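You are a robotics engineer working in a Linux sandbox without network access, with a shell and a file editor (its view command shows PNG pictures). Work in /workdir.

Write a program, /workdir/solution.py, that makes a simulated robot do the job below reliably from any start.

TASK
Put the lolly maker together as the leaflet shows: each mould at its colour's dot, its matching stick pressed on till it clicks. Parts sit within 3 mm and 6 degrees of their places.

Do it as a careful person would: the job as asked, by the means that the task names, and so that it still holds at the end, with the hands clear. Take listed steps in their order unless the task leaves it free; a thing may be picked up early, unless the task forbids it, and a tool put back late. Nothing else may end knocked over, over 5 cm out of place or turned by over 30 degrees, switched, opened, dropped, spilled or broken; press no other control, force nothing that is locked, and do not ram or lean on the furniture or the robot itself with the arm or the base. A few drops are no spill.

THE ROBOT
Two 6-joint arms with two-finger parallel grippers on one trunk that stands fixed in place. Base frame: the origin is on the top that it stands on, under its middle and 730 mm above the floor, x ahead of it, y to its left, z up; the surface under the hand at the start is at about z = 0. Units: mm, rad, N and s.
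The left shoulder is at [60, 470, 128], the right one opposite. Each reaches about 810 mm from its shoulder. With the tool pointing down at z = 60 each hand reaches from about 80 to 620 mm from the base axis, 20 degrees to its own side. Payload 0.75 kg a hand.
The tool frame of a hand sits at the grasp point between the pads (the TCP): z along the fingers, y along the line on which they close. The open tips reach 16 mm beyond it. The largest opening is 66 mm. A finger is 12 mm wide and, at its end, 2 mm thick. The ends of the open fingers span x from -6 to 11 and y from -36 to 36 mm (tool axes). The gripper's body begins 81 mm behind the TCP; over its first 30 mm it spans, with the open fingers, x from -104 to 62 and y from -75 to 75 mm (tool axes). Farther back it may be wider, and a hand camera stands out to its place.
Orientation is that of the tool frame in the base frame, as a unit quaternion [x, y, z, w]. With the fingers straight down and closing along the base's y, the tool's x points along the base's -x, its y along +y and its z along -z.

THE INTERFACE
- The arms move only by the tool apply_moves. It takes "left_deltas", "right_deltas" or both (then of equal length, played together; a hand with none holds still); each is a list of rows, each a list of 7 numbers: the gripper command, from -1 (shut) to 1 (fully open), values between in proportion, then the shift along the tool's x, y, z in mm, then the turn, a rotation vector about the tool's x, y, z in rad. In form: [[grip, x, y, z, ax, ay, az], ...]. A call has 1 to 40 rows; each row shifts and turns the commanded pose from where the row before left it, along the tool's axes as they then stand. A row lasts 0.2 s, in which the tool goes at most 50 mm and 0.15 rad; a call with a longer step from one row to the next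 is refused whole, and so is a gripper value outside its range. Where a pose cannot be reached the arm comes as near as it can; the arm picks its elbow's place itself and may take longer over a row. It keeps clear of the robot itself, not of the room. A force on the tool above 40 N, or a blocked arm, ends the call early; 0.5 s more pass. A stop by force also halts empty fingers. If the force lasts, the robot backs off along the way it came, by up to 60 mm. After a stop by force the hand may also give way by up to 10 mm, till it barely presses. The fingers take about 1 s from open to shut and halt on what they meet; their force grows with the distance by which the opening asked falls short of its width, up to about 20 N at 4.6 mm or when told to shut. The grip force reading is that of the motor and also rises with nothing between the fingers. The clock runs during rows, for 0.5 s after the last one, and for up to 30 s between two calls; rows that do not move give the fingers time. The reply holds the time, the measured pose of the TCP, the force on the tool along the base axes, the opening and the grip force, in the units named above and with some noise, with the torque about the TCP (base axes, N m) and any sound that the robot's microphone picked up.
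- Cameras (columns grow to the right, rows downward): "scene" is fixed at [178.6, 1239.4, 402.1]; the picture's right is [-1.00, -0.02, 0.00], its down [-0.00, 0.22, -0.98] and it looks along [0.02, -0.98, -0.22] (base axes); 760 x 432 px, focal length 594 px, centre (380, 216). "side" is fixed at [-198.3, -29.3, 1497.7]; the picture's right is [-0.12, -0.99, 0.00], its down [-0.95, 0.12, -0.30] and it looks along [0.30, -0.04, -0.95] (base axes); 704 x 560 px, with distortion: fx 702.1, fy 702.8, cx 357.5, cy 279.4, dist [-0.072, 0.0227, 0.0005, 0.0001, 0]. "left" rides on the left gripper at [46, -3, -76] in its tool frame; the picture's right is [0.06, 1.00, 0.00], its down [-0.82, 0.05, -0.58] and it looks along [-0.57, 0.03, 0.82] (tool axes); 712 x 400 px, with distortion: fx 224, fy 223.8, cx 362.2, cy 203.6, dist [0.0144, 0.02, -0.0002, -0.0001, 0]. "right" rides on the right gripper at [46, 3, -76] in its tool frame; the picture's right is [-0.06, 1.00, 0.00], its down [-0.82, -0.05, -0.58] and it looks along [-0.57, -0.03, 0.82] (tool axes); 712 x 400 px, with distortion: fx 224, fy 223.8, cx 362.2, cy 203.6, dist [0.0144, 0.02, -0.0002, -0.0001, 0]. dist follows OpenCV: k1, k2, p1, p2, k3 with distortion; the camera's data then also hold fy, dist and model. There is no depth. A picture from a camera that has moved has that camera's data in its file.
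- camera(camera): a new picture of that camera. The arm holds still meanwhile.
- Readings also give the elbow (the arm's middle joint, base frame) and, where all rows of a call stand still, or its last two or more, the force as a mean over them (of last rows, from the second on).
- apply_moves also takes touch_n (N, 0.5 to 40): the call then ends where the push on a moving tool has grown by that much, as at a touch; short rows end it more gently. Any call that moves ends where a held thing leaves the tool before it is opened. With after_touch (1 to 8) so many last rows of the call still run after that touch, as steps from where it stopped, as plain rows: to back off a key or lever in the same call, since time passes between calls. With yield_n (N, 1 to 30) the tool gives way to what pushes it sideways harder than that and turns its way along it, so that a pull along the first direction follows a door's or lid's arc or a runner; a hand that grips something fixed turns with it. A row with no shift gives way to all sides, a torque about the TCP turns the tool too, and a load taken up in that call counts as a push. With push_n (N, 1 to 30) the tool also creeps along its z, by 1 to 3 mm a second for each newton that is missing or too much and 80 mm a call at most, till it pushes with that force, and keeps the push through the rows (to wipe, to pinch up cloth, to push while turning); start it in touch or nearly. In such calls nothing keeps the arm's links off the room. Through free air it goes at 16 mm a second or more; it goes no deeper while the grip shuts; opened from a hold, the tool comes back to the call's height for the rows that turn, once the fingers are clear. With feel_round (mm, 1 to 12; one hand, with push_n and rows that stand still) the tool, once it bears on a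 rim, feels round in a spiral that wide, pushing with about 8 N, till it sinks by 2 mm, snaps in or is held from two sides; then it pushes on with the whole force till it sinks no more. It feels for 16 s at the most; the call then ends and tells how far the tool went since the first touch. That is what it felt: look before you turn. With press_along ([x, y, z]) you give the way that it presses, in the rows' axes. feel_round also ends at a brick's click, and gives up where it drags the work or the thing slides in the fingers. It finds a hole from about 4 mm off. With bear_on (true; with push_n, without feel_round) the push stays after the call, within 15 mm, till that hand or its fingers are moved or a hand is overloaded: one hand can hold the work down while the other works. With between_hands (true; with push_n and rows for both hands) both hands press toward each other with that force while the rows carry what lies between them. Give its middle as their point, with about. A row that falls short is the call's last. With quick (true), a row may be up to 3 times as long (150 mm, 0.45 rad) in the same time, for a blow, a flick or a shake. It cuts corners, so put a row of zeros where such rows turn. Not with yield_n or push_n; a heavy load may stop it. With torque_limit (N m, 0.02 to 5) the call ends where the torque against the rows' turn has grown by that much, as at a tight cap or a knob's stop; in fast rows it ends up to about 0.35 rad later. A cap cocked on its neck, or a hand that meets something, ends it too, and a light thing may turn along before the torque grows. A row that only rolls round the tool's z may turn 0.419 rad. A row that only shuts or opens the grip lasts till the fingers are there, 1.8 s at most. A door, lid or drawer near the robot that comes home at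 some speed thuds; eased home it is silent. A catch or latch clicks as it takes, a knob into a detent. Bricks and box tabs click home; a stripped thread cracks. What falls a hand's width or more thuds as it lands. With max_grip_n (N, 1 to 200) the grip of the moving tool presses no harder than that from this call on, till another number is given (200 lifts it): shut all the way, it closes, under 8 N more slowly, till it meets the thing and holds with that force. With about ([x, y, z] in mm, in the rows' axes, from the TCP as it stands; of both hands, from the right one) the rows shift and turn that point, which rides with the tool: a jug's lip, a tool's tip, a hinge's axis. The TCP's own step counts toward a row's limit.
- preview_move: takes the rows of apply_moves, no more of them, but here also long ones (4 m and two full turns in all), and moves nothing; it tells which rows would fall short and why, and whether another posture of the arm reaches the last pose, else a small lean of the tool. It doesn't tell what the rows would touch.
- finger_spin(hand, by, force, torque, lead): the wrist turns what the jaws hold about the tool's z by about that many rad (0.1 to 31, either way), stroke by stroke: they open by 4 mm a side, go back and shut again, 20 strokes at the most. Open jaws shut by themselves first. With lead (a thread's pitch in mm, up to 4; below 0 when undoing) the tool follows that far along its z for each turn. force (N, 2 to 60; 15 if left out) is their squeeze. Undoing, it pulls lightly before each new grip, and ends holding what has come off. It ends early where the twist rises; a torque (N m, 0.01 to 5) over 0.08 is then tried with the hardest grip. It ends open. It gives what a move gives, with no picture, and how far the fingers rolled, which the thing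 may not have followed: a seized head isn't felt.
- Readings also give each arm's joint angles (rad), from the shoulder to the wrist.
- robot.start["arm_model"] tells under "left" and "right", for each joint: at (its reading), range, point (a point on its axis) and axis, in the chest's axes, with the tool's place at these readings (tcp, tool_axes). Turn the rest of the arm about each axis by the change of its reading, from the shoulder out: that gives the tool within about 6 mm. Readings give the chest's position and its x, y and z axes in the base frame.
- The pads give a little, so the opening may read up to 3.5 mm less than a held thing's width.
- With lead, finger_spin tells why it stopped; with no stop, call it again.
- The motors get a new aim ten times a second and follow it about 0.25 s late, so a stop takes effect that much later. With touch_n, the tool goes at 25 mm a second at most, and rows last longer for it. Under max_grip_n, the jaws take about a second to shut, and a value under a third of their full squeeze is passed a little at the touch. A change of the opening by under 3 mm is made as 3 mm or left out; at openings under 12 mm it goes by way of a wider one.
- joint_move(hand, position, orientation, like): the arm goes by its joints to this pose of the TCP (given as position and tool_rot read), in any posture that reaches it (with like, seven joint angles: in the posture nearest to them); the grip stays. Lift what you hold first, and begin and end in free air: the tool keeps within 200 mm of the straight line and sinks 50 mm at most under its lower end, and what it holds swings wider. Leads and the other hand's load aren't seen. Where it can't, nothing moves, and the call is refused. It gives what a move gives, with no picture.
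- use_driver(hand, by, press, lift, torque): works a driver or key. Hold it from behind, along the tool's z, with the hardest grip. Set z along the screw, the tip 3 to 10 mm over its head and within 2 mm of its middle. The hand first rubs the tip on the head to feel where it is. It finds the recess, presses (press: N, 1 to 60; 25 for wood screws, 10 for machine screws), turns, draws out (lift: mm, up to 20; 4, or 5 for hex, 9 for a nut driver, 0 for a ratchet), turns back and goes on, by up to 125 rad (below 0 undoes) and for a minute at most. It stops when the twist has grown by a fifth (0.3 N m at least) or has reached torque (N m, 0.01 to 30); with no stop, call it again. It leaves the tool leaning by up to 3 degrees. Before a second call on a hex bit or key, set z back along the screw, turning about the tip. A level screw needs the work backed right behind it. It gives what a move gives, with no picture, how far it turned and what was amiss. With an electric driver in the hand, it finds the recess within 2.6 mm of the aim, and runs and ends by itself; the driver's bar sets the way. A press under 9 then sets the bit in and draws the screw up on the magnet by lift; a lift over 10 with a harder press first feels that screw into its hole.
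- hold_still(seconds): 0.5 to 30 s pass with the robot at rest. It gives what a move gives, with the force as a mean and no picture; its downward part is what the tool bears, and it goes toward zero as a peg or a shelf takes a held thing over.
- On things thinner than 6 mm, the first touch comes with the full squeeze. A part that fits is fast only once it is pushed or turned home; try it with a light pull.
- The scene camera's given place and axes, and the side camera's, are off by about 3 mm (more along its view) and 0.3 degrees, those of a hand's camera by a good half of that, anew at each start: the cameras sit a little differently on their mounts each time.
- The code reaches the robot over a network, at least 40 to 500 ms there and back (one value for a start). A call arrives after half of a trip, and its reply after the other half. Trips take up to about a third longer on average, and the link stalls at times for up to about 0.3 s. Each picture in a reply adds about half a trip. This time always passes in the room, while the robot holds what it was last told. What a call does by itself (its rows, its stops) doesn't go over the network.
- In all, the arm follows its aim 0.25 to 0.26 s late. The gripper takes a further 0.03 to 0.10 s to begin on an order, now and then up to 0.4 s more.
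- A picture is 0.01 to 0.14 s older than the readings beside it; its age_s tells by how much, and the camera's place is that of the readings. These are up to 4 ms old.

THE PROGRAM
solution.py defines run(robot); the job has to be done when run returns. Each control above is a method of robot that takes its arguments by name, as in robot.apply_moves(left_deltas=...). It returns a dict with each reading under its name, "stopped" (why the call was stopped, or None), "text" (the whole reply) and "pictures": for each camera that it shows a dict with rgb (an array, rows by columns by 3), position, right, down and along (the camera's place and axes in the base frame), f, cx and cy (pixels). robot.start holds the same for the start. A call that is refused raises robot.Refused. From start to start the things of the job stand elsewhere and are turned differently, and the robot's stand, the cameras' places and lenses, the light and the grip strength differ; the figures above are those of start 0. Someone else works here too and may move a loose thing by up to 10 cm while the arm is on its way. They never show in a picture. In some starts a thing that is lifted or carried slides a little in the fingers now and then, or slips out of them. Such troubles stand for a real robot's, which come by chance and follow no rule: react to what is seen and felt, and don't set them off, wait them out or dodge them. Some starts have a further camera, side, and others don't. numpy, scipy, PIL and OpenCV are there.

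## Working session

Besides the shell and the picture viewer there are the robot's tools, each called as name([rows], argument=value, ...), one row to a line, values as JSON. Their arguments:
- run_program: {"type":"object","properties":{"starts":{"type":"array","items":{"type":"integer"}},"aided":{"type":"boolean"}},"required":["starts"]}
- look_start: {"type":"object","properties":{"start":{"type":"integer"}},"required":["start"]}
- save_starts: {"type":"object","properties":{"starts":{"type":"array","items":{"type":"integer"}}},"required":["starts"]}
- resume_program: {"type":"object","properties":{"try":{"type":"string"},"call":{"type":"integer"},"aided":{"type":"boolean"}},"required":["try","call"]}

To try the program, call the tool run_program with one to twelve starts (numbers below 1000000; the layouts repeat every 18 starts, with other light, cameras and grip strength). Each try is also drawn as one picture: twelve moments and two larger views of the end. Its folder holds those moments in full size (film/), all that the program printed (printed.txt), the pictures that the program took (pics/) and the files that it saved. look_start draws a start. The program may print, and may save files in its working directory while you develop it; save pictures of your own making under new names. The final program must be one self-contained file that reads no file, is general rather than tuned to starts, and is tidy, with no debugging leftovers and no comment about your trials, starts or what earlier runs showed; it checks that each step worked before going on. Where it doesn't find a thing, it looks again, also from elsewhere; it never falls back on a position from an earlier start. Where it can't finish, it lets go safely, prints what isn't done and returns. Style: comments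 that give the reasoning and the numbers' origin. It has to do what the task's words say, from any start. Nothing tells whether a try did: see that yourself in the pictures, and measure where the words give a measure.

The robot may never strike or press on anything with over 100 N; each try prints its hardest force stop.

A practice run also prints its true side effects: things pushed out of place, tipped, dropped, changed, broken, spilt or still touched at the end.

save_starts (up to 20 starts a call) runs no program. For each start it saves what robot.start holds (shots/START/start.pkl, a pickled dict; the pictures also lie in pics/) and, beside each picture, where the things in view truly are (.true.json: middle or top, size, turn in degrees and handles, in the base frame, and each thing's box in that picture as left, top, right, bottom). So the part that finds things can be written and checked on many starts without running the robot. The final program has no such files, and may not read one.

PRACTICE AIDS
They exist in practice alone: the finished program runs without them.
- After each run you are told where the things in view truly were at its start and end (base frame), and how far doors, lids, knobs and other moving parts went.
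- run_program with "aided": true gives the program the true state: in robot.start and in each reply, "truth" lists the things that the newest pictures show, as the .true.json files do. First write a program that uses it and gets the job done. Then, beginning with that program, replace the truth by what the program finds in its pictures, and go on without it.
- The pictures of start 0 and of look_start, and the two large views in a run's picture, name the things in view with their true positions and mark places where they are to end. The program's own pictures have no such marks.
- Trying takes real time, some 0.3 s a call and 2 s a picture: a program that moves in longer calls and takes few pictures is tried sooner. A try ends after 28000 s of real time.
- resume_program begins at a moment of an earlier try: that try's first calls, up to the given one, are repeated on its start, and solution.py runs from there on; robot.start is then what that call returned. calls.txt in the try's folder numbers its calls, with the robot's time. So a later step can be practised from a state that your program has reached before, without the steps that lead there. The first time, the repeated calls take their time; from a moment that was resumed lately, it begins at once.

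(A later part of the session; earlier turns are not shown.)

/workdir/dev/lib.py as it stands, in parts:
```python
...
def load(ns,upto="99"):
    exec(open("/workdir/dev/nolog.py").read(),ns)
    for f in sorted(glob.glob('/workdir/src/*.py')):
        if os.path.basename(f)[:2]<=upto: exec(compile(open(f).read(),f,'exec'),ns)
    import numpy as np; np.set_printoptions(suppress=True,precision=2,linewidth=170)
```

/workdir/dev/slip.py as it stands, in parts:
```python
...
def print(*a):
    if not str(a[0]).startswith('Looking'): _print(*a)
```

run_program(starts=[41,47,48,49,52,54,55,56,59,60,61,63], aided=true)

```text
start 41: the program ran to its end; ended at 1317 s after 745 calls; force stops 0; side effects: none; picture: runs/021_start41/film.png
truly, at the start (base frame, mm): lolly maker base middle [280.0, -100.0, 32.0], turned -90.0 degrees; lolly frame middle [441.0, 211.0, 21.0], turned -87.0 degrees; red lolly mould middle [340.0, 183.0, 46.0], turned -74.0 degrees; orange lolly mould middle [290.0, 337.0, 46.0], turned 83.0 degrees; yellow lolly mould middle [231.0, 151.0, 46.0], turned 99.0 degrees; green lolly mould middle [311.0, 289.0, 46.0], turned -94.0 degrees; purple lolly mould middle [217.0, 244.0, 46.0], turned -163.0 degrees; red lolly stick middle [248.0, -463.0, 25.0], turned -70.0 degrees; orange lolly stick middle [223.0, -538.0, 25.0], turned -67.0 degrees; yellow lolly stick middle [418.0, -392.0, 25.0], turned 52.0 degrees; green lolly stick middle [193.0, -365.0, 20.0], turned 165.0 degrees; purple lolly stick middle [378.0, -511.0, 68.0], turned -91.0 degrees; lolly maker parts tray middle [332.0, 232.0, 5.0], turned -94.0 degrees; lolly maker leaflet middle [605.0, -124.0, 133.0], turned -92.0 degrees; lolly maker fittings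 tray middle [334.0, -460.0, 36.0], turned -91.0 degrees
truly, at the end (base frame, mm): lolly maker base middle [280.0, -100.0, 32.0], turned -90.0 degrees; lolly frame middle [280.0, -100.0, 52.0], turned -90.0 degrees; red lolly mould middle [280.0, -13.0, 57.0], turned 89.0 degrees; orange lolly mould middle [280.0, -56.0, 57.0], turned 90.0 degrees; yellow lolly mould middle [280.0, -99.0, 57.0], turned 90.0 degrees; green lolly mould middle [281.0, -143.0, 57.0], turned -90.0 degrees; purple lolly mould middle [280.0, -188.0, 57.0], turned -91.0 degrees; red lolly stick middle [281.0, -13.0, 88.0], turned 90.0 degrees; orange lolly stick middle [281.0, -56.0, 88.0], turned -90.0 degrees; yellow lolly stick middle [281.0, -99.0, 88.0], turned -89.0 degrees; green lolly stick middle [282.0, -143.0, 88.0], turned -90.0 degrees; purple lolly stick middle [281.0, -188.0, 88.0], turned -90.0 degrees; lolly maker fittings tray middle [334.0, -460.0, 36.0], turned -91.0 degrees; lolly maker parts tray middle [332.0, 232.0, 5.0], turned -94.0 degrees
The lolly maker is put together.
calls 746 cpu 70

start 47: the program ran to its end; ended at 1041 s after 773 calls; force stops 0; side effects: none; picture: runs/021_start47/film.png
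truly, at the start (base frame, mm): lolly maker base middle [280.0, -100.0, 32.0], turned -90.0 degrees; lolly frame middle [404.0, 87.0, 19.0], turned -93.0 degrees; red lolly mould middle [311.0, 178.0, 46.0], turned -90.0 degrees; orange lolly mould middle [148.0, 323.0, 41.0], turned 48.0 degrees; yellow lolly mould middle [159.0, 160.0, 41.0], turned 162.0 degrees; green lolly mould middle [302.0, 247.0, 46.0], turned 34.0 degrees; purple lolly mould middle [238.0, 222.0, 46.0], turned -107.0 degrees; red lolly stick middle [230.0, -420.0, 25.0], turned 41.0 degrees; orange lolly stick middle [230.0, -603.0, 25.0], turned 134.0 degrees; yellow lolly stick middle [420.0, -388.0, 25.0], turned 100.0 degrees; green lolly stick middle [282.0, -326.0, 24.0], turned 29.0 degrees; purple lolly stick middle [315.0, -503.0, 25.0], turned 90.0 degrees; lolly maker parts tray middle [336.0, 233.0, 5.0], turned -90.0 degrees; lolly maker leaflet middle [603.0, -91.0, 133.0], turned -89.0 degrees; lolly maker fittings tray middle [333.0, -454.0, 36.0], turned -89.0 degrees
truly, at the end (base frame, mm): lolly maker base middle [280.0, -100.0, 32.0], turned -90.0 degrees; lolly frame middle [280.0, -100.0, 52.0], turned -90.0 degrees; red lolly mould middle [280.0, -12.0, 57.0], turned 90.0 degrees; orange lolly mould middle [280.0, -56.0, 57.0], turned -90.0 degrees; yellow lolly mould middle [280.0, -99.0, 57.0], turned 91.0 degrees; green lolly mould middle [281.0, -144.0, 57.0], turned 90.0 degrees; purple lolly mould middle [280.0, -188.0, 57.0], turned -90.0 degrees; red lolly stick middle [281.0, -12.0, 88.0], turned 90.0 degrees; orange lolly stick middle [280.0, -56.0, 89.0], turned -90.0 degrees; yellow lolly stick middle [280.0, -99.0, 88.0], turned -89.0 degrees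; green lolly stick middle [281.0, -144.0, 88.0], turned -90.0 degrees; purple lolly stick middle [279.0, -188.0, 88.0], turned -90.0 degrees; lolly maker fittings tray middle [333.0, -454.0, 36.0], turned -89.0 degrees; lolly maker parts tray middle [336.0, 233.0, 5.0], turned -90.0 degrees
The lolly maker is put together.
calls 774 cpu 64

start 48: the program ran to its end; ended at 1173 s after 768 calls; force stops 0; side effects: none; picture: runs/021_start48/film.png
truly, at the start (base frame, mm): lolly maker base middle [280.0, -100.0, 32.0], turned -90.0 degrees; lolly frame middle [411.0, 310.0, 19.0], turned -75.0 degrees; red lolly mould middle [325.0, 126.0, 46.0], turned 125.0 degrees; orange lolly mould middle [211.0, 300.0, 46.0], turned -82.0 degrees; yellow lolly mould middle [152.0, 129.0, 41.0], turned -3.0 degrees; green lolly mould middle [305.0, 270.0, 46.0], turned -90.0 degrees; purple lolly mould middle [262.0, 166.0, 46.0], turned 87.0 degrees; red lolly stick middle [249.0, -461.0, 25.0], turned 108.0 degrees; orange lolly stick middle [274.0, -571.0, 22.0], turned 143.0 degrees; yellow lolly stick middle [419.0, -383.0, 25.0], turned 47.0 degrees; green lolly stick middle [218.0, -325.0, 25.0], turned -102.0 degrees; purple lolly stick middle [430.0, -513.0, 24.0], turned 28.0 degrees; lolly maker parts tray middle [330.0, 215.0, 5.0], turned -90.0 degrees; lolly maker leaflet middle [600.0, -130.0, 133.0], turned -88.0 degrees; lolly maker fittings tray middle [323.0, -438.0, 36.0], turned -93.0 degrees
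truly, at the end (base frame, mm): lolly maker base middle [280.0, -100.0, 32.0], turned -90.0 degrees; lolly frame middle [280.0, -99.0, 52.0], turned -90.0 degrees; red lolly mould middle [279.0, -11.0, 57.0], turned -90.0 degrees; orange lolly mould middle [279.0, -55.0, 57.0], turned -89.0 degrees; yellow lolly mould middle [280.0, -100.0, 57.0], turned 90.0 degrees; green lolly mould middle [280.0, -143.0, 57.0], turned -91.0 degrees; purple lolly mould middle [280.0, -188.0, 57.0], turned 90.0 degrees; red lolly stick middle [279.0, -11.0, 88.0], turned 90.0 degrees; orange lolly stick middle [279.0, -55.0, 89.0], turned -88.0 degrees; yellow lolly stick middle [279.0, -100.0, 88.0], turned -90.0 degrees; green lolly stick middle [281.0, -143.0, 88.0], turned -89.0 degrees; purple lolly stick middle [280.0, -188.0, 88.0], turned -90.0 degrees; lolly maker fittings tray middle [323.0, -438.0, 36.0], turned -93.0 degrees; lolly maker parts tray middle [330.0, 215.0, 5.0], turned -90.0 degrees
The lolly maker is put together.
calls 769 cpu 74

start 49: the program ran to its end; ended at 343 s after 242 calls; force stops 0; side effects: lolly mould yellow is still touched; picture: runs/021_start49/film.png
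truly, at the start (base frame, mm): lolly maker base middle [283.0, -149.0, 32.0], turned -91.0 degrees; lolly frame middle [494.0, 234.0, 19.0], turned 12.0 degrees; red lolly mould middle [318.0, 167.0, 46.0], turned -90.0 degrees; orange lolly mould middle [246.0, 300.0, 46.0], turned -178.0 degrees; yellow lolly mould middle [247.0, 87.0, 46.0], turned 151.0 degrees; green lolly mould middle [318.0, 277.0, 46.0], turned -90.0 degrees; purple lolly mould middle [233.0, 236.0, 46.0], turned -55.0 degrees; red lolly stick middle [264.0, -436.0, 22.0], turned -16.0 degrees; orange lolly stick middle [236.0, -548.0, 25.0], turned -127.0 degrees; yellow lolly stick middle [421.0, -407.0, 25.0], turned -105.0 degrees; green lolly stick middle [213.0, -339.0, 25.0], turned -50.0 degrees; purple lolly stick middle [343.0, -503.0, 25.0], turned -170.0 degrees; lolly maker parts tray middle [343.0, 222.0, 5.0], turned -90.0 degrees; lolly maker leaflet middle [610.0, -89.0, 133.0], turned -92.0 degrees; lolly maker fittings tray middle [330.0, -465.0, 36.0], turned -91.0 degrees
truly, at the end (base frame, mm): lolly maker base middle [283.0, -149.0, 32.0], turned -91.0 degrees; lolly frame middle [284.0, -150.0, 52.0], turned 89.0 degrees; red lolly mould middle [286.0, -62.0, 57.0], turned -90.0 degrees; orange lolly mould middle [284.0, -106.0, 57.0], turned 92.0 degrees; yellow lolly mould middle [286.0, -151.0, 113.0], turned 89.0 degrees; green lolly mould middle [318.0, 277.0, 46.0], turned -90.0 degrees; purple lolly mould middle [233.0, 236.0, 46.0], turned -55.0 degrees; red lolly stick middle [264.0, -436.0, 22.0], turned -16.0 degrees; orange lolly stick middle [236.0, -548.0, 25.0], turned -127.0 degrees; yellow lolly stick middle [421.0, -407.0, 25.0], turned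 -105.0 degrees; green lolly stick middle [213.0, -339.0, 25.0], turned -50.0 degrees; purple lolly stick middle [343.0, -503.0, 25.0], turned -170.0 degrees; lolly maker fittings tray middle [330.0, -465.0, 36.0], turned -91.0 degrees; lolly maker leaflet middle [610.0, -89.0, 133.0], turned -92.0 degrees; lolly maker parts tray middle [343.0, 222.0, 5.0], turned -90.0 degrees
Looking again, as the pose is out of reach.
Looking again, as the pose is out of reach.
Looking again, as the pose is out of reach.
Looking again, as the pose is out of reach.
Looking again, as the pose is out of reach.
Looking again, as the pose is out of reach.
Looking again, as the pose is out of reach.
ntimeError: too many setbacks

calls 243 cpu 29

start 52: the program ran to its end; ended at 1419 s after 855 calls; force stops 0; side effects: none; picture: runs/021_start52/film.png
truly, at the start (base frame, mm): lolly maker base middle [285.0, -103.0, 32.0], turned -90.0 degrees; lolly frame middle [475.0, 285.0, 16.0], turned 104.0 degrees; red lolly mould middle [327.0, 148.0, 46.0], turned 135.0 degrees; orange lolly mould middle [220.0, 331.0, 46.0], turned -80.0 degrees; yellow lolly mould middle [242.0, 124.0, 46.0], turned -54.0 degrees; green lolly mould middle [324.0, 304.0, 46.0], turned 174.0 degrees; purple lolly mould middle [146.0, 253.0, 41.0], turned -124.0 degrees; red lolly stick middle [237.0, -428.0, 25.0], turned -71.0 degrees; orange lolly stick middle [273.0, -509.0, 22.0], turned -126.0 degrees; yellow lolly stick middle [396.0, -396.0, 25.0], turned -141.0 degrees; green lolly stick middle [217.0, -365.0, 25.0], turned 147.0 degrees; purple lolly stick middle [418.0, -475.0, 25.0], turned -140.0 degrees; lolly maker parts tray middle [330.0, 215.0, 5.0],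 turned -90.0 degrees; lolly maker leaflet middle [609.0, -109.0, 133.0], turned -91.0 degrees; lolly maker fittings tray middle [316.0, -437.0, 36.0], turned -82.0 degrees
truly, at the end (base frame, mm): lolly maker base middle [285.0, -103.0, 32.0], turned -90.0 degrees; lolly frame middle [285.0, -103.0, 52.0], turned 90.0 degrees; red lolly mould middle [286.0, -15.0, 57.0], turned -90.0 degrees; orange lolly mould middle [284.0, -58.0, 57.0], turned -91.0 degrees; yellow lolly mould middle [285.0, -102.0, 57.0], turned -90.0 degrees; green lolly mould middle [284.0, -146.0, 57.0], turned 92.0 degrees; purple lolly mould middle [285.0, -191.0, 57.0], turned -91.0 degrees; red lolly stick middle [285.0, -15.0, 88.0], turned 90.0 degrees; orange lolly stick middle [284.0, -58.0, 88.0], turned -90.0 degrees; yellow lolly stick middle [285.0, -102.0, 88.0], turned -89.0 degrees; green lolly stick middle [284.0, -146.0, 88.0], turned -89.0 degrees; purple lolly stick middle [285.0, -191.0, 88.0], turned -91.0 degrees; lolly maker fittings tray middle [316.0, -434.0, 36.0], turned -83.0 degrees; lolly maker parts tray middle [330.0, 215.0, 5.0], turned -90.0 degrees
The lolly maker is put together.
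calls 856 cpu 81

start 54: the program ran to its end; ended at 1091 s after 813 calls; force stops 0; side effects: none; picture: runs/021_start54/film.png
truly, at the start (base frame, mm): lolly maker base middle [280.0, -100.0, 32.0], turned -90.0 degrees; lolly frame middle [408.0, 254.0, 21.0], turned -89.0 degrees; red lolly mould middle [318.0, 241.0, 46.0], turned -90.0 degrees; orange lolly mould middle [224.0, 384.0, 46.0], turned -171.0 degrees; yellow lolly mould middle [243.0, 122.0, 46.0], turned 89.0 degrees; green lolly mould middle [302.0, 307.0, 46.0], turned -89.0 degrees; purple lolly mould middle [215.0, 261.0, 46.0], turned 34.0 degrees; red lolly stick middle [203.0, -434.0, 25.0], turned 104.0 degrees; orange lolly stick middle [247.0, -600.0, 20.0], turned -134.0 degrees; yellow lolly stick middle [403.0, -400.0, 25.0], turned -121.0 degrees; green lolly stick middle [212.0, -344.0, 25.0], turned 99.0 degrees; purple lolly stick middle [360.0, -477.0, 68.0], turned -89.0 degrees; lolly maker parts tray middle [328.0, 252.0, 5.0], turned -89.0 degrees; lolly maker leaflet middle [608.0, -100.0, 133.0], turned -91.0 degrees; lolly maker fittings tray middle [315.0, -427.0, 36.0], turned -89.0 degrees
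truly, at the end (base frame, mm): lolly maker base middle [280.0, -100.0, 32.0], turned -90.0 degrees; lolly frame middle [280.0, -100.0, 52.0], turned 90.0 degrees; red lolly mould middle [279.0, -12.0, 57.0], turned 90.0 degrees; orange lolly mould middle [279.0, -56.0, 57.0], turned -90.0 degrees; yellow lolly mould middle [279.0, -100.0, 57.0], turned 89.0 degrees; green lolly mould middle [280.0, -144.0, 57.0], turned 91.0 degrees; purple lolly mould middle [280.0, -188.0, 57.0], turned 90.0 degrees; red lolly stick middle [279.0, -12.0, 88.0], turned 90.0 degrees; orange lolly stick middle [279.0, -56.0, 89.0], turned -90.0 degrees; yellow lolly stick middle [280.0, -100.0, 89.0], turned -88.0 degrees; green lolly stick middle [280.0, -144.0, 89.0], turned -90.0 degrees; purple lolly stick middle [280.0, -188.0, 88.0], turned -90.0 degrees; lolly maker fittings tray middle [315.0, -427.0, 36.0], turned -89.0 degrees; lolly maker parts tray middle [328.0, 252.0, 5.0], turned -89.0 degrees
Looking again, as the arm didn't get where it was sent.
The lolly maker is put together.
calls 814 cpu 70

start 55: the program ran to its end; ended at 1384 s after 801 calls; force stops 0; side effects: none; picture: runs/021_start55/film.png
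truly, at the start (base frame, mm): lolly maker base middle [322.0, -98.0, 32.0], turned -91.0 degrees; lolly frame middle [410.0, 215.0, 21.0], turned -90.0 degrees; red lolly mould middle [305.0, 160.0, 46.0], turned -90.0 degrees; orange lolly mould middle [215.0, 289.0, 46.0], turned -126.0 degrees; yellow lolly mould middle [171.0, 114.0, 41.0], turned 141.0 degrees; green lolly mould middle [305.0, 270.0, 46.0], turned -90.0 degrees; purple lolly mould middle [153.0, 206.0, 41.0], turned -39.0 degrees; red lolly stick middle [239.0, -409.0, 25.0], turned -67.0 degrees; orange lolly stick middle [290.0, -594.0, 20.0], turned -109.0 degrees; yellow lolly stick middle [354.0, -391.0, 25.0], turned -88.0 degrees; green lolly stick middle [272.0, -287.0, 24.0], turned 156.0 degrees; purple lolly stick middle [435.0, -495.0, 25.0], turned 160.0 degrees; lolly maker parts tray middle [330.0, 215.0, 5.0], turned -90.0 degrees; lolly maker leaflet middle [593.0, -75.0, 133.0], turned -88.0 degrees; lolly maker fittings tray middle [328.0, -422.0, 36.0], turned -91.0 degrees
truly, at the end (base frame, mm): lolly maker base middle [322.0, -98.0, 32.0], turned -91.0 degrees; lolly frame middle [322.0, -98.0, 52.0], turned 89.0 degrees; red lolly mould middle [323.0, -9.0, 57.0], turned 89.0 degrees; orange lolly mould middle [323.0, -54.0, 57.0], turned 89.0 degrees; yellow lolly mould middle [321.0, -98.0, 57.0], turned 89.0 degrees; green lolly mould middle [322.0, -142.0, 57.0], turned 90.0 degrees; purple lolly mould middle [321.0, -185.0, 57.0], turned 89.0 degrees; red lolly stick middle [324.0, -9.0, 88.0], turned 89.0 degrees; orange lolly stick middle [323.0, -54.0, 88.0], turned -90.0 degrees; yellow lolly stick middle [321.0, -98.0, 88.0], turned -91.0 degrees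; green lolly stick middle [322.0, -142.0, 88.0], turned -88.0 degrees; purple lolly stick middle [321.0, -185.0, 88.0], turned -90.0 degrees; lolly maker fittings tray middle [328.0, -422.0, 36.0], turned -91.0 degrees; lolly maker parts tray middle [330.0, 215.0, 5.0], turned -90.0 degrees
The lolly maker is put together.
calls 802 cpu 73

start 56: the program ran to its end; ended at 982 s after 764 calls; force stops 0; side effects: none; picture: runs/021_start56/film.png
truly, at the start (base frame, mm): lolly maker base middle [265.0, -101.0, 32.0], turned -88.0 degrees; lolly frame middle [490.0, 198.0, 19.0], turned -164.0 degrees; red lolly mould middle [305.0, 194.0, 46.0], turned 176.0 degrees; orange lolly mould middle [166.0, 330.0, 41.0], turned 116.0 degrees; yellow lolly mould middle [245.0, 144.0, 46.0], turned 38.0 degrees; green lolly mould middle [346.0, 294.0, 46.0], turned -81.0 degrees; purple lolly mould middle [209.0, 223.0, 46.0], turned 171.0 degrees; red lolly stick middle [276.0, -460.0, 68.0], turned -92.0 degrees; orange lolly stick middle [217.0, -603.0, 26.0], turned -109.0 degrees; yellow lolly stick middle [405.0, -408.0, 25.0], turned -125.0 degrees; green lolly stick middle [255.0, -374.0, 25.0], turned 145.0 degrees; purple lolly stick middle [406.0, -492.0, 25.0], turned -96.0 degrees; lolly maker parts tray middle [330.0, 215.0, 5.0], turned -90.0 degrees; lolly maker leaflet middle [608.0, -136.0, 133.0], turned -92.0 degrees; lolly maker fittings tray middle [321.0, -462.0, 36.0], turned -92.0 degrees
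truly, at the end (base frame, mm): lolly maker base middle [265.0, -101.0, 32.0], turned -88.0 degrees; lolly frame middle [264.0, -101.0, 52.0], turned -88.0 degrees; red lolly mould middle [261.0, -14.0, 57.0], turned 92.0 degrees; orange lolly mould middle [263.0, -57.0, 57.0], turned -91.0 degrees; yellow lolly mould middle [264.0, -100.0, 57.0], turned -88.0 degrees; green lolly mould middle [265.0, -145.0, 57.0], turned 92.0 degrees; purple lolly mould middle [267.0, -189.0, 57.0], turned -88.0 degrees; red lolly stick middle [262.0, -14.0, 88.0], turned -88.0 degrees; orange lolly stick middle [262.0, -57.0, 88.0], turned -88.0 degrees; yellow lolly stick middle [264.0, -100.0, 88.0], turned -88.0 degrees; green lolly stick middle [265.0, -145.0, 88.0], turned -88.0 degrees; purple lolly stick middle [267.0, -189.0, 88.0], turned -88.0 degrees; lolly maker fittings tray middle [321.0, -461.0, 36.0], turned -92.0 degrees; lolly maker parts tray middle [330.0, 215.0, 5.0], turned -90.0 degrees
The lolly maker is put together.
calls 765 cpu 62

start 59: the program ran to its end; ended at 1276 s after 736 calls; force stops 0; side effects: none; picture: runs/021_start59/film.png
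truly, at the start (base frame, mm): lolly maker base middle [280.0, -100.0, 32.0], turned -90.0 degrees; lolly frame middle [441.0, 211.0, 21.0], turned -87.0 degrees; red lolly mould middle [340.0, 183.0, 46.0], turned -74.0 degrees; orange lolly mould middle [290.0, 338.0, 46.0], turned 83.0 degrees; yellow lolly mould middle [231.0, 151.0, 46.0], turned 99.0 degrees; green lolly mould middle [311.0, 289.0, 46.0], turned -94.0 degrees; purple lolly mould middle [217.0, 244.0, 46.0], turned -163.0 degrees; red lolly stick middle [248.0, -463.0, 25.0], turned -70.0 degrees; orange lolly stick middle [223.0, -538.0, 25.0], turned -67.0 degrees; yellow lolly stick middle [419.0, -391.0, 25.0], turned 52.0 degrees; green lolly stick middle [193.0, -364.0, 20.0], turned 165.0 degrees; purple lolly stick middle [378.0, -510.0, 68.0], turned -91.0 degrees; lolly maker parts tray middle [332.0, 233.0, 5.0], turned -94.0 degrees; lolly maker leaflet middle [605.0, -124.0, 133.0], turned -92.0 degrees; lolly maker fittings tray middle [334.0, -459.0, 36.0], turned -91.0 degrees
truly, at the end (base frame, mm): lolly maker base middle [280.0, -100.0, 32.0], turned -90.0 degrees; lolly frame middle [280.0, -100.0, 52.0], turned -90.0 degrees; red lolly mould middle [280.0, -12.0, 57.0], turned 90.0 degrees; orange lolly mould middle [279.0, -55.0, 57.0], turned 90.0 degrees; yellow lolly mould middle [280.0, -99.0, 57.0], turned 90.0 degrees; green lolly mould middle [280.0, -144.0, 57.0], turned -90.0 degrees; purple lolly mould middle [280.0, -188.0, 57.0], turned -90.0 degrees; red lolly stick middle [280.0, -12.0, 88.0], turned 91.0 degrees; orange lolly stick middle [280.0, -55.0, 88.0], turned -89.0 degrees; yellow lolly stick middle [279.0, -99.0, 89.0], turned -89.0 degrees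; green lolly stick middle [280.0, -144.0, 89.0], turned -89.0 degrees; purple lolly stick middle [281.0, -188.0, 88.0], turned -89.0 degrees; lolly maker fittings tray middle [334.0, -459.0, 36.0], turned -91.0 degrees; lolly maker parts tray middle [332.0, 232.0, 5.0], turned -94.0 degrees
The lolly maker is put together.
calls 737 cpu 63

start 60: the program ran to its end; ended at 1010 s after 786 calls; force stops 0; side effects: none; picture: runs/021_start60/film.png
truly, at the start (base frame, mm): lolly maker base middle [280.0, -100.0, 32.0], turned -90.0 degrees; lolly frame middle [399.0, 122.0, 19.0], turned 80.0 degrees; red lolly mould middle [309.0, 170.0, 46.0], turned -90.0 degrees; orange lolly mould middle [226.0, 303.0, 46.0], turned -67.0 degrees; yellow lolly mould middle [283.0, 99.0, 46.0], turned -172.0 degrees; green lolly mould middle [308.0, 280.0, 46.0], turned -90.0 degrees; purple lolly mould middle [158.0, 226.0, 41.0], turned 75.0 degrees; red lolly stick middle [260.0, -442.0, 68.0], turned -86.0 degrees; orange lolly stick middle [204.0, -525.0, 25.0], turned 117.0 degrees; yellow lolly stick middle [371.0, -417.0, 25.0], turned -106.0 degrees; green lolly stick middle [199.0, -350.0, 25.0], turned -114.0 degrees; purple lolly stick middle [406.0, -487.0, 24.0], turned 38.0 degrees; lolly maker parts tray middle [334.0, 225.0, 5.0], turned -90.0 degrees; lolly maker leaflet middle [614.0, -75.0, 133.0], turned -89.0 degrees; lolly maker fittings tray middle [304.0, -439.0, 36.0], turned -86.0 degrees
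truly, at the end (base frame, mm): lolly maker base middle [280.0, -100.0, 32.0], turned -90.0 degrees; lolly frame middle [280.0, -100.0, 52.0], turned 90.0 degrees; red lolly mould middle [280.0, -12.0, 57.0], turned 90.0 degrees; orange lolly mould middle [279.0, -56.0, 57.0], turned -89.0 degrees; yellow lolly mould middle [280.0, -100.0, 57.0], turned -90.0 degrees; green lolly mould middle [280.0, -145.0, 57.0], turned 90.0 degrees; purple lolly mould middle [280.0, -188.0, 57.0], turned 90.0 degrees; red lolly stick middle [279.0, -12.0, 88.0], turned -91.0 degrees; orange lolly stick middle [279.0, -56.0, 88.0], turned 91.0 degrees; yellow lolly stick middle [280.0, -100.0, 88.0], turned -90.0 degrees; green lolly stick middle [279.0, -145.0, 88.0], turned -90.0 degrees; purple lolly stick middle [280.0, -188.0, 88.0], turned -90.0 degrees; lolly maker fittings tray middle [305.0, -439.0, 36.0], turned -86.0 degrees; lolly maker parts tray middle [334.0, 225.0, 5.0], turned -90.0 degrees
The lolly maker is put together.
calls 787 cpu 65

start 61: the program ran to its end; ended at 1204 s after 858 calls; force stops 0; side effects: none; picture: runs/021_start61/film.png
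truly, at the start (base frame, mm): lolly maker base middle [294.0, -102.0, 32.0], turned -91.0 degrees; lolly frame middle [397.0, 261.0, 21.0], turned -83.0 degrees; red lolly mould middle [313.0, 194.0, 46.0], turned -149.0 degrees; orange lolly mould middle [192.0, 305.0, 46.0], turned -48.0 degrees; yellow lolly mould middle [262.0, 103.0, 46.0], turned -25.0 degrees; green lolly mould middle [326.0, 268.0, 46.0], turned -67.0 degrees; purple lolly mould middle [227.0, 223.0, 46.0], turned -47.0 degrees; red lolly stick middle [252.0, -373.0, 25.0], turned 79.0 degrees; orange lolly stick middle [260.0, -541.0, 25.0], turned 101.0 degrees; yellow lolly stick middle [429.0, -341.0, 25.0], turned 63.0 degrees; green lolly stick middle [244.0, -286.0, 25.0], turned -131.0 degrees; purple lolly stick middle [426.0, -465.0, 25.0], turned 34.0 degrees; lolly maker parts tray middle [318.0, 251.0, 5.0], turned -83.0 degrees; lolly maker leaflet middle [607.0, -65.0, 133.0], turned -93.0 degrees; lolly maker fittings tray middle [337.0, -418.0, 36.0], turned -91.0 degrees
truly, at the end (base frame, mm): lolly maker base middle [294.0, -102.0, 32.0], turned -91.0 degrees; lolly frame middle [294.0, -102.0, 52.0], turned 89.0 degrees; red lolly mould middle [295.0, -14.0, 57.0], turned -90.0 degrees; orange lolly mould middle [294.0, -58.0, 57.0], turned -91.0 degrees; yellow lolly mould middle [293.0, -101.0, 57.0], turned -91.0 degrees; green lolly mould middle [294.0, -145.0, 57.0], turned -91.0 degrees; purple lolly mould middle [291.0, -190.0, 57.0], turned 87.0 degrees; red lolly stick middle [296.0, -14.0, 88.0], turned 89.0 degrees; orange lolly stick middle [295.0, -58.0, 89.0], turned 90.0 degrees; yellow lolly stick middle [294.0, -102.0, 88.0], turned -92.0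 degrees; green lolly stick middle [294.0, -145.0, 88.0], turned -91.0 degrees; purple lolly stick middle [292.0, -190.0, 89.0], turned -92.0 degrees; lolly maker fittings tray middle [337.0, -418.0, 36.0], turned -91.0 degrees; lolly maker parts tray middle [318.0, 251.0, 5.0], turned -83.0 degrees
The lolly maker is put together.
calls 859 cpu 78

start 63: the program ran to its end; ended at 1230 s after 819 calls; force stops 0; side effects: none; picture: runs/021_start63/film.png
truly, at the start (base frame, mm): lolly maker base middle [264.0, -241.0, 32.0], turned -87.0 degrees; lolly frame middle [430.0, 212.0, 19.0], turned -53.0 degrees; red lolly mould middle [283.0, 91.0, 46.0], turned 70.0 degrees; orange lolly mould middle [195.0, 315.0, 46.0], turned 31.0 degrees; yellow lolly mould middle [193.0, 74.0, 46.0], turned -91.0 degrees; green lolly mould middle [272.0, 241.0, 46.0], turned 169.0 degrees; purple lolly mould middle [167.0, 191.0, 46.0], turned -21.0 degrees; red lolly stick middle [206.0, -559.0, 26.0], turned 159.0 degrees; orange lolly stick middle [217.0, -666.0, 25.0], turned 19.0 degrees; yellow lolly stick middle [383.0, -454.0, 25.0], turned -40.0 degrees; green lolly stick middle [225.0, -432.0, 25.0], turned -63.0 degrees; purple lolly stick middle [398.0, -577.0, 25.0], turned -22.0 degrees; lolly maker parts tray middle [269.0, 183.0, 5.0], turned -91.0 degrees; lolly maker leaflet middle [537.0, -152.0, 133.0], turned -93.0 degrees; lolly maker fittings tray middle [329.0, -553.0, 36.0], turned -87.0 degrees
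truly, at the end (base frame, mm): lolly maker base middle [265.0, -241.0, 32.0], turned -87.0 degrees; lolly frame middle [264.0, -240.0, 52.0], turned -87.0 degrees; red lolly mould middle [260.0, -153.0, 57.0], turned 93.0 degrees; orange lolly mould middle [262.0, -196.0, 57.0], turned 93.0 degrees; yellow lolly mould middle [264.0, -241.0, 57.0], turned -86.0 degrees; green lolly mould middle [266.0, -284.0, 57.0], turned 93.0 degrees; purple lolly mould middle [269.0, -328.0, 57.0], turned -88.0 degrees; red lolly stick middle [261.0, -153.0, 89.0], turned -88.0 degrees; orange lolly stick middle [262.0, -196.0, 88.0], turned -86.0 degrees; yellow lolly stick middle [264.0, -241.0, 89.0], turned -86.0 degrees; green lolly stick middle [266.0, -284.0, 88.0], turned -87.0 degrees; purple lolly stick middle [270.0, -328.0, 88.0], turned -87.0 degrees; lolly maker fittings tray middle [329.0, -553.0, 36.0], turned -87.0 degrees; lolly maker parts tray middle [269.0, 183.0, 5.0], turned -91.0 degrees; lolly maker leaflet middle [537.0, -152.0, 133.0], turned -93.0 degrees
The lolly maker is put together.
calls 820 cpu 77
```

```bash
cd /workdir; python3 dev/sum.py 021_start49 021_start54 | cut -c1-420; python3 - <<'E'
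import pickle,numpy as np
np.set_printoptions(precision=2,suppress=True)
log=pickle.load(open('runs/021_start49/calls.pkl','rb'))
for i in range(234,len(log)):
    n,kw,r=log[i]
    if 'left_joint angles' in r: print(i,n,len(kw.get('left_deltas',[])),np.delete(r['left_joint angles'],2),r['left_position'],r['left_ft_force'])
notes=pickle.load(open('runs/021_start54/notes.pkl','rb')); log=pickle.load(open('runs/021_start54/calls.pkl','rb'))
j=[i for k,w,i in notes if k=='setback'][0]
for i in range(j-4,j+2):
    n,kw,r=log[i]; s='left' if 'left_deltas' in kw or kw.get('hand')=='left' else 'right'
    if s+'_joint angles' in r: print(i,n,s,len(kw.get(s+'_deltas',[])),np.delete(r[s+'_joint angles'],2),r[s+'_position'],r[s+'_ft_force'],r['text'][:150].replace('\n',' ') if i==j-1 else '')
E
```

```text
021_start49 243  f:Lx0@>Rx0 rm:Ly15 om:Ly30 ym:Ly30 !!243 the pose is out of reach!! !!243 the pose is out of reach!! 
   => snaps 0 worst 475.6/126 ['yellow mould 56.1/1', 'green mould 471.5/1', 'purple mould 475.6/36']  
021_start54 814  f:Lx0@>Rx0 rm:Lx0 om:Ly15 ym:Ry30 gm:Ly30 !!274 the arm didn't get where it was sent!! gm:Ly30 pm:Lx0@>Ry0 rs:Rby135@>Ly70>Rx0 os:Ry63>Rx0 ys:Rby120@>Ry63>Rx0 gs:Ry77>Rx0 ps:Rx0 i i i i i 
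   => snaps 5 worst 1.4/2   The lolly maker is put together.
234 apply_moves 1 [ 1.3   0.11  2.02 -0.58  0.74  1.19] [240.1, 92.6, 88.5] [0.3, -3.7, 6.8]
235 apply_moves 1 [ 1.3   0.12  2.02 -0.58  0.73  1.19] [241.8, 91.3, 83.7] [-1.5, -0.9, 6.7]
236 apply_moves 1 [ 1.29  0.13  2.02 -0.59  0.72  1.2 ] [242.8, 91.0, 80.4] [-2.1, 1.6, 4.6]
237 apply_moves 1 [ 1.29  0.13  2.02 -0.59  0.72  1.2 ] [242.8, 91.0, 80.3] [-1.7, 1.9, 4.5]
238 apply_moves 3 [ 1.29  0.13  2.02 -0.59  0.72  1.2 ] [243.7, 90.0, 79.7] [-1.2, 6.2, 2.4]
239 apply_moves 12 [ 1.29  0.02  1.88 -0.47  0.94  1.03] [243.1, 90.1, 157.8] [-0.3, -0.1, -7.8]
241 apply_moves 17 [ 1.15  0.88  0.53  0.24  1.26 -0.45] [286.4, -145.7, 147.7] [-13.4, 28.9, -7.3]
270 apply_moves left 3 [ 0.21 -0.15  2.37  0.74  0.93 -1.82] [306.4, 307.8, 83.8] [3.7, 2.2, 5.8] 
271 apply_moves left 13 [ 0.2  -0.29  2.21  0.63  1.19 -1.62] [303.7, 309.1, 162.8] [1.9, -1.2, -9.8] 
273 apply_moves left 19 [ 1.12  0.8   0.62  0.31  1.26 -0.5 ] [286.6, -132.2, 166.7] [-11.1, 23.2, -5.0] time: 391.6 left_position: [286.6, -132.2, 166.7] left_tool_rot: [0.688, 0.673, -0.215, 0.167] left_ft_force: [-11.1, 23.2, -5.0] left_wrist_torque: [
274 apply_moves left 1 [ 1.12  0.81  0.61  0.31  1.29 -0.49] [285.0, -130.2, 168.3] [-13.0, 26.2, -8.9] 
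275 joint_move left 0 [ 1.12  0.81  0.61  0.31  1.29 -0.49] [284.9, -129.5, 163.7] [2.5, -4.0, 6.4] 
```

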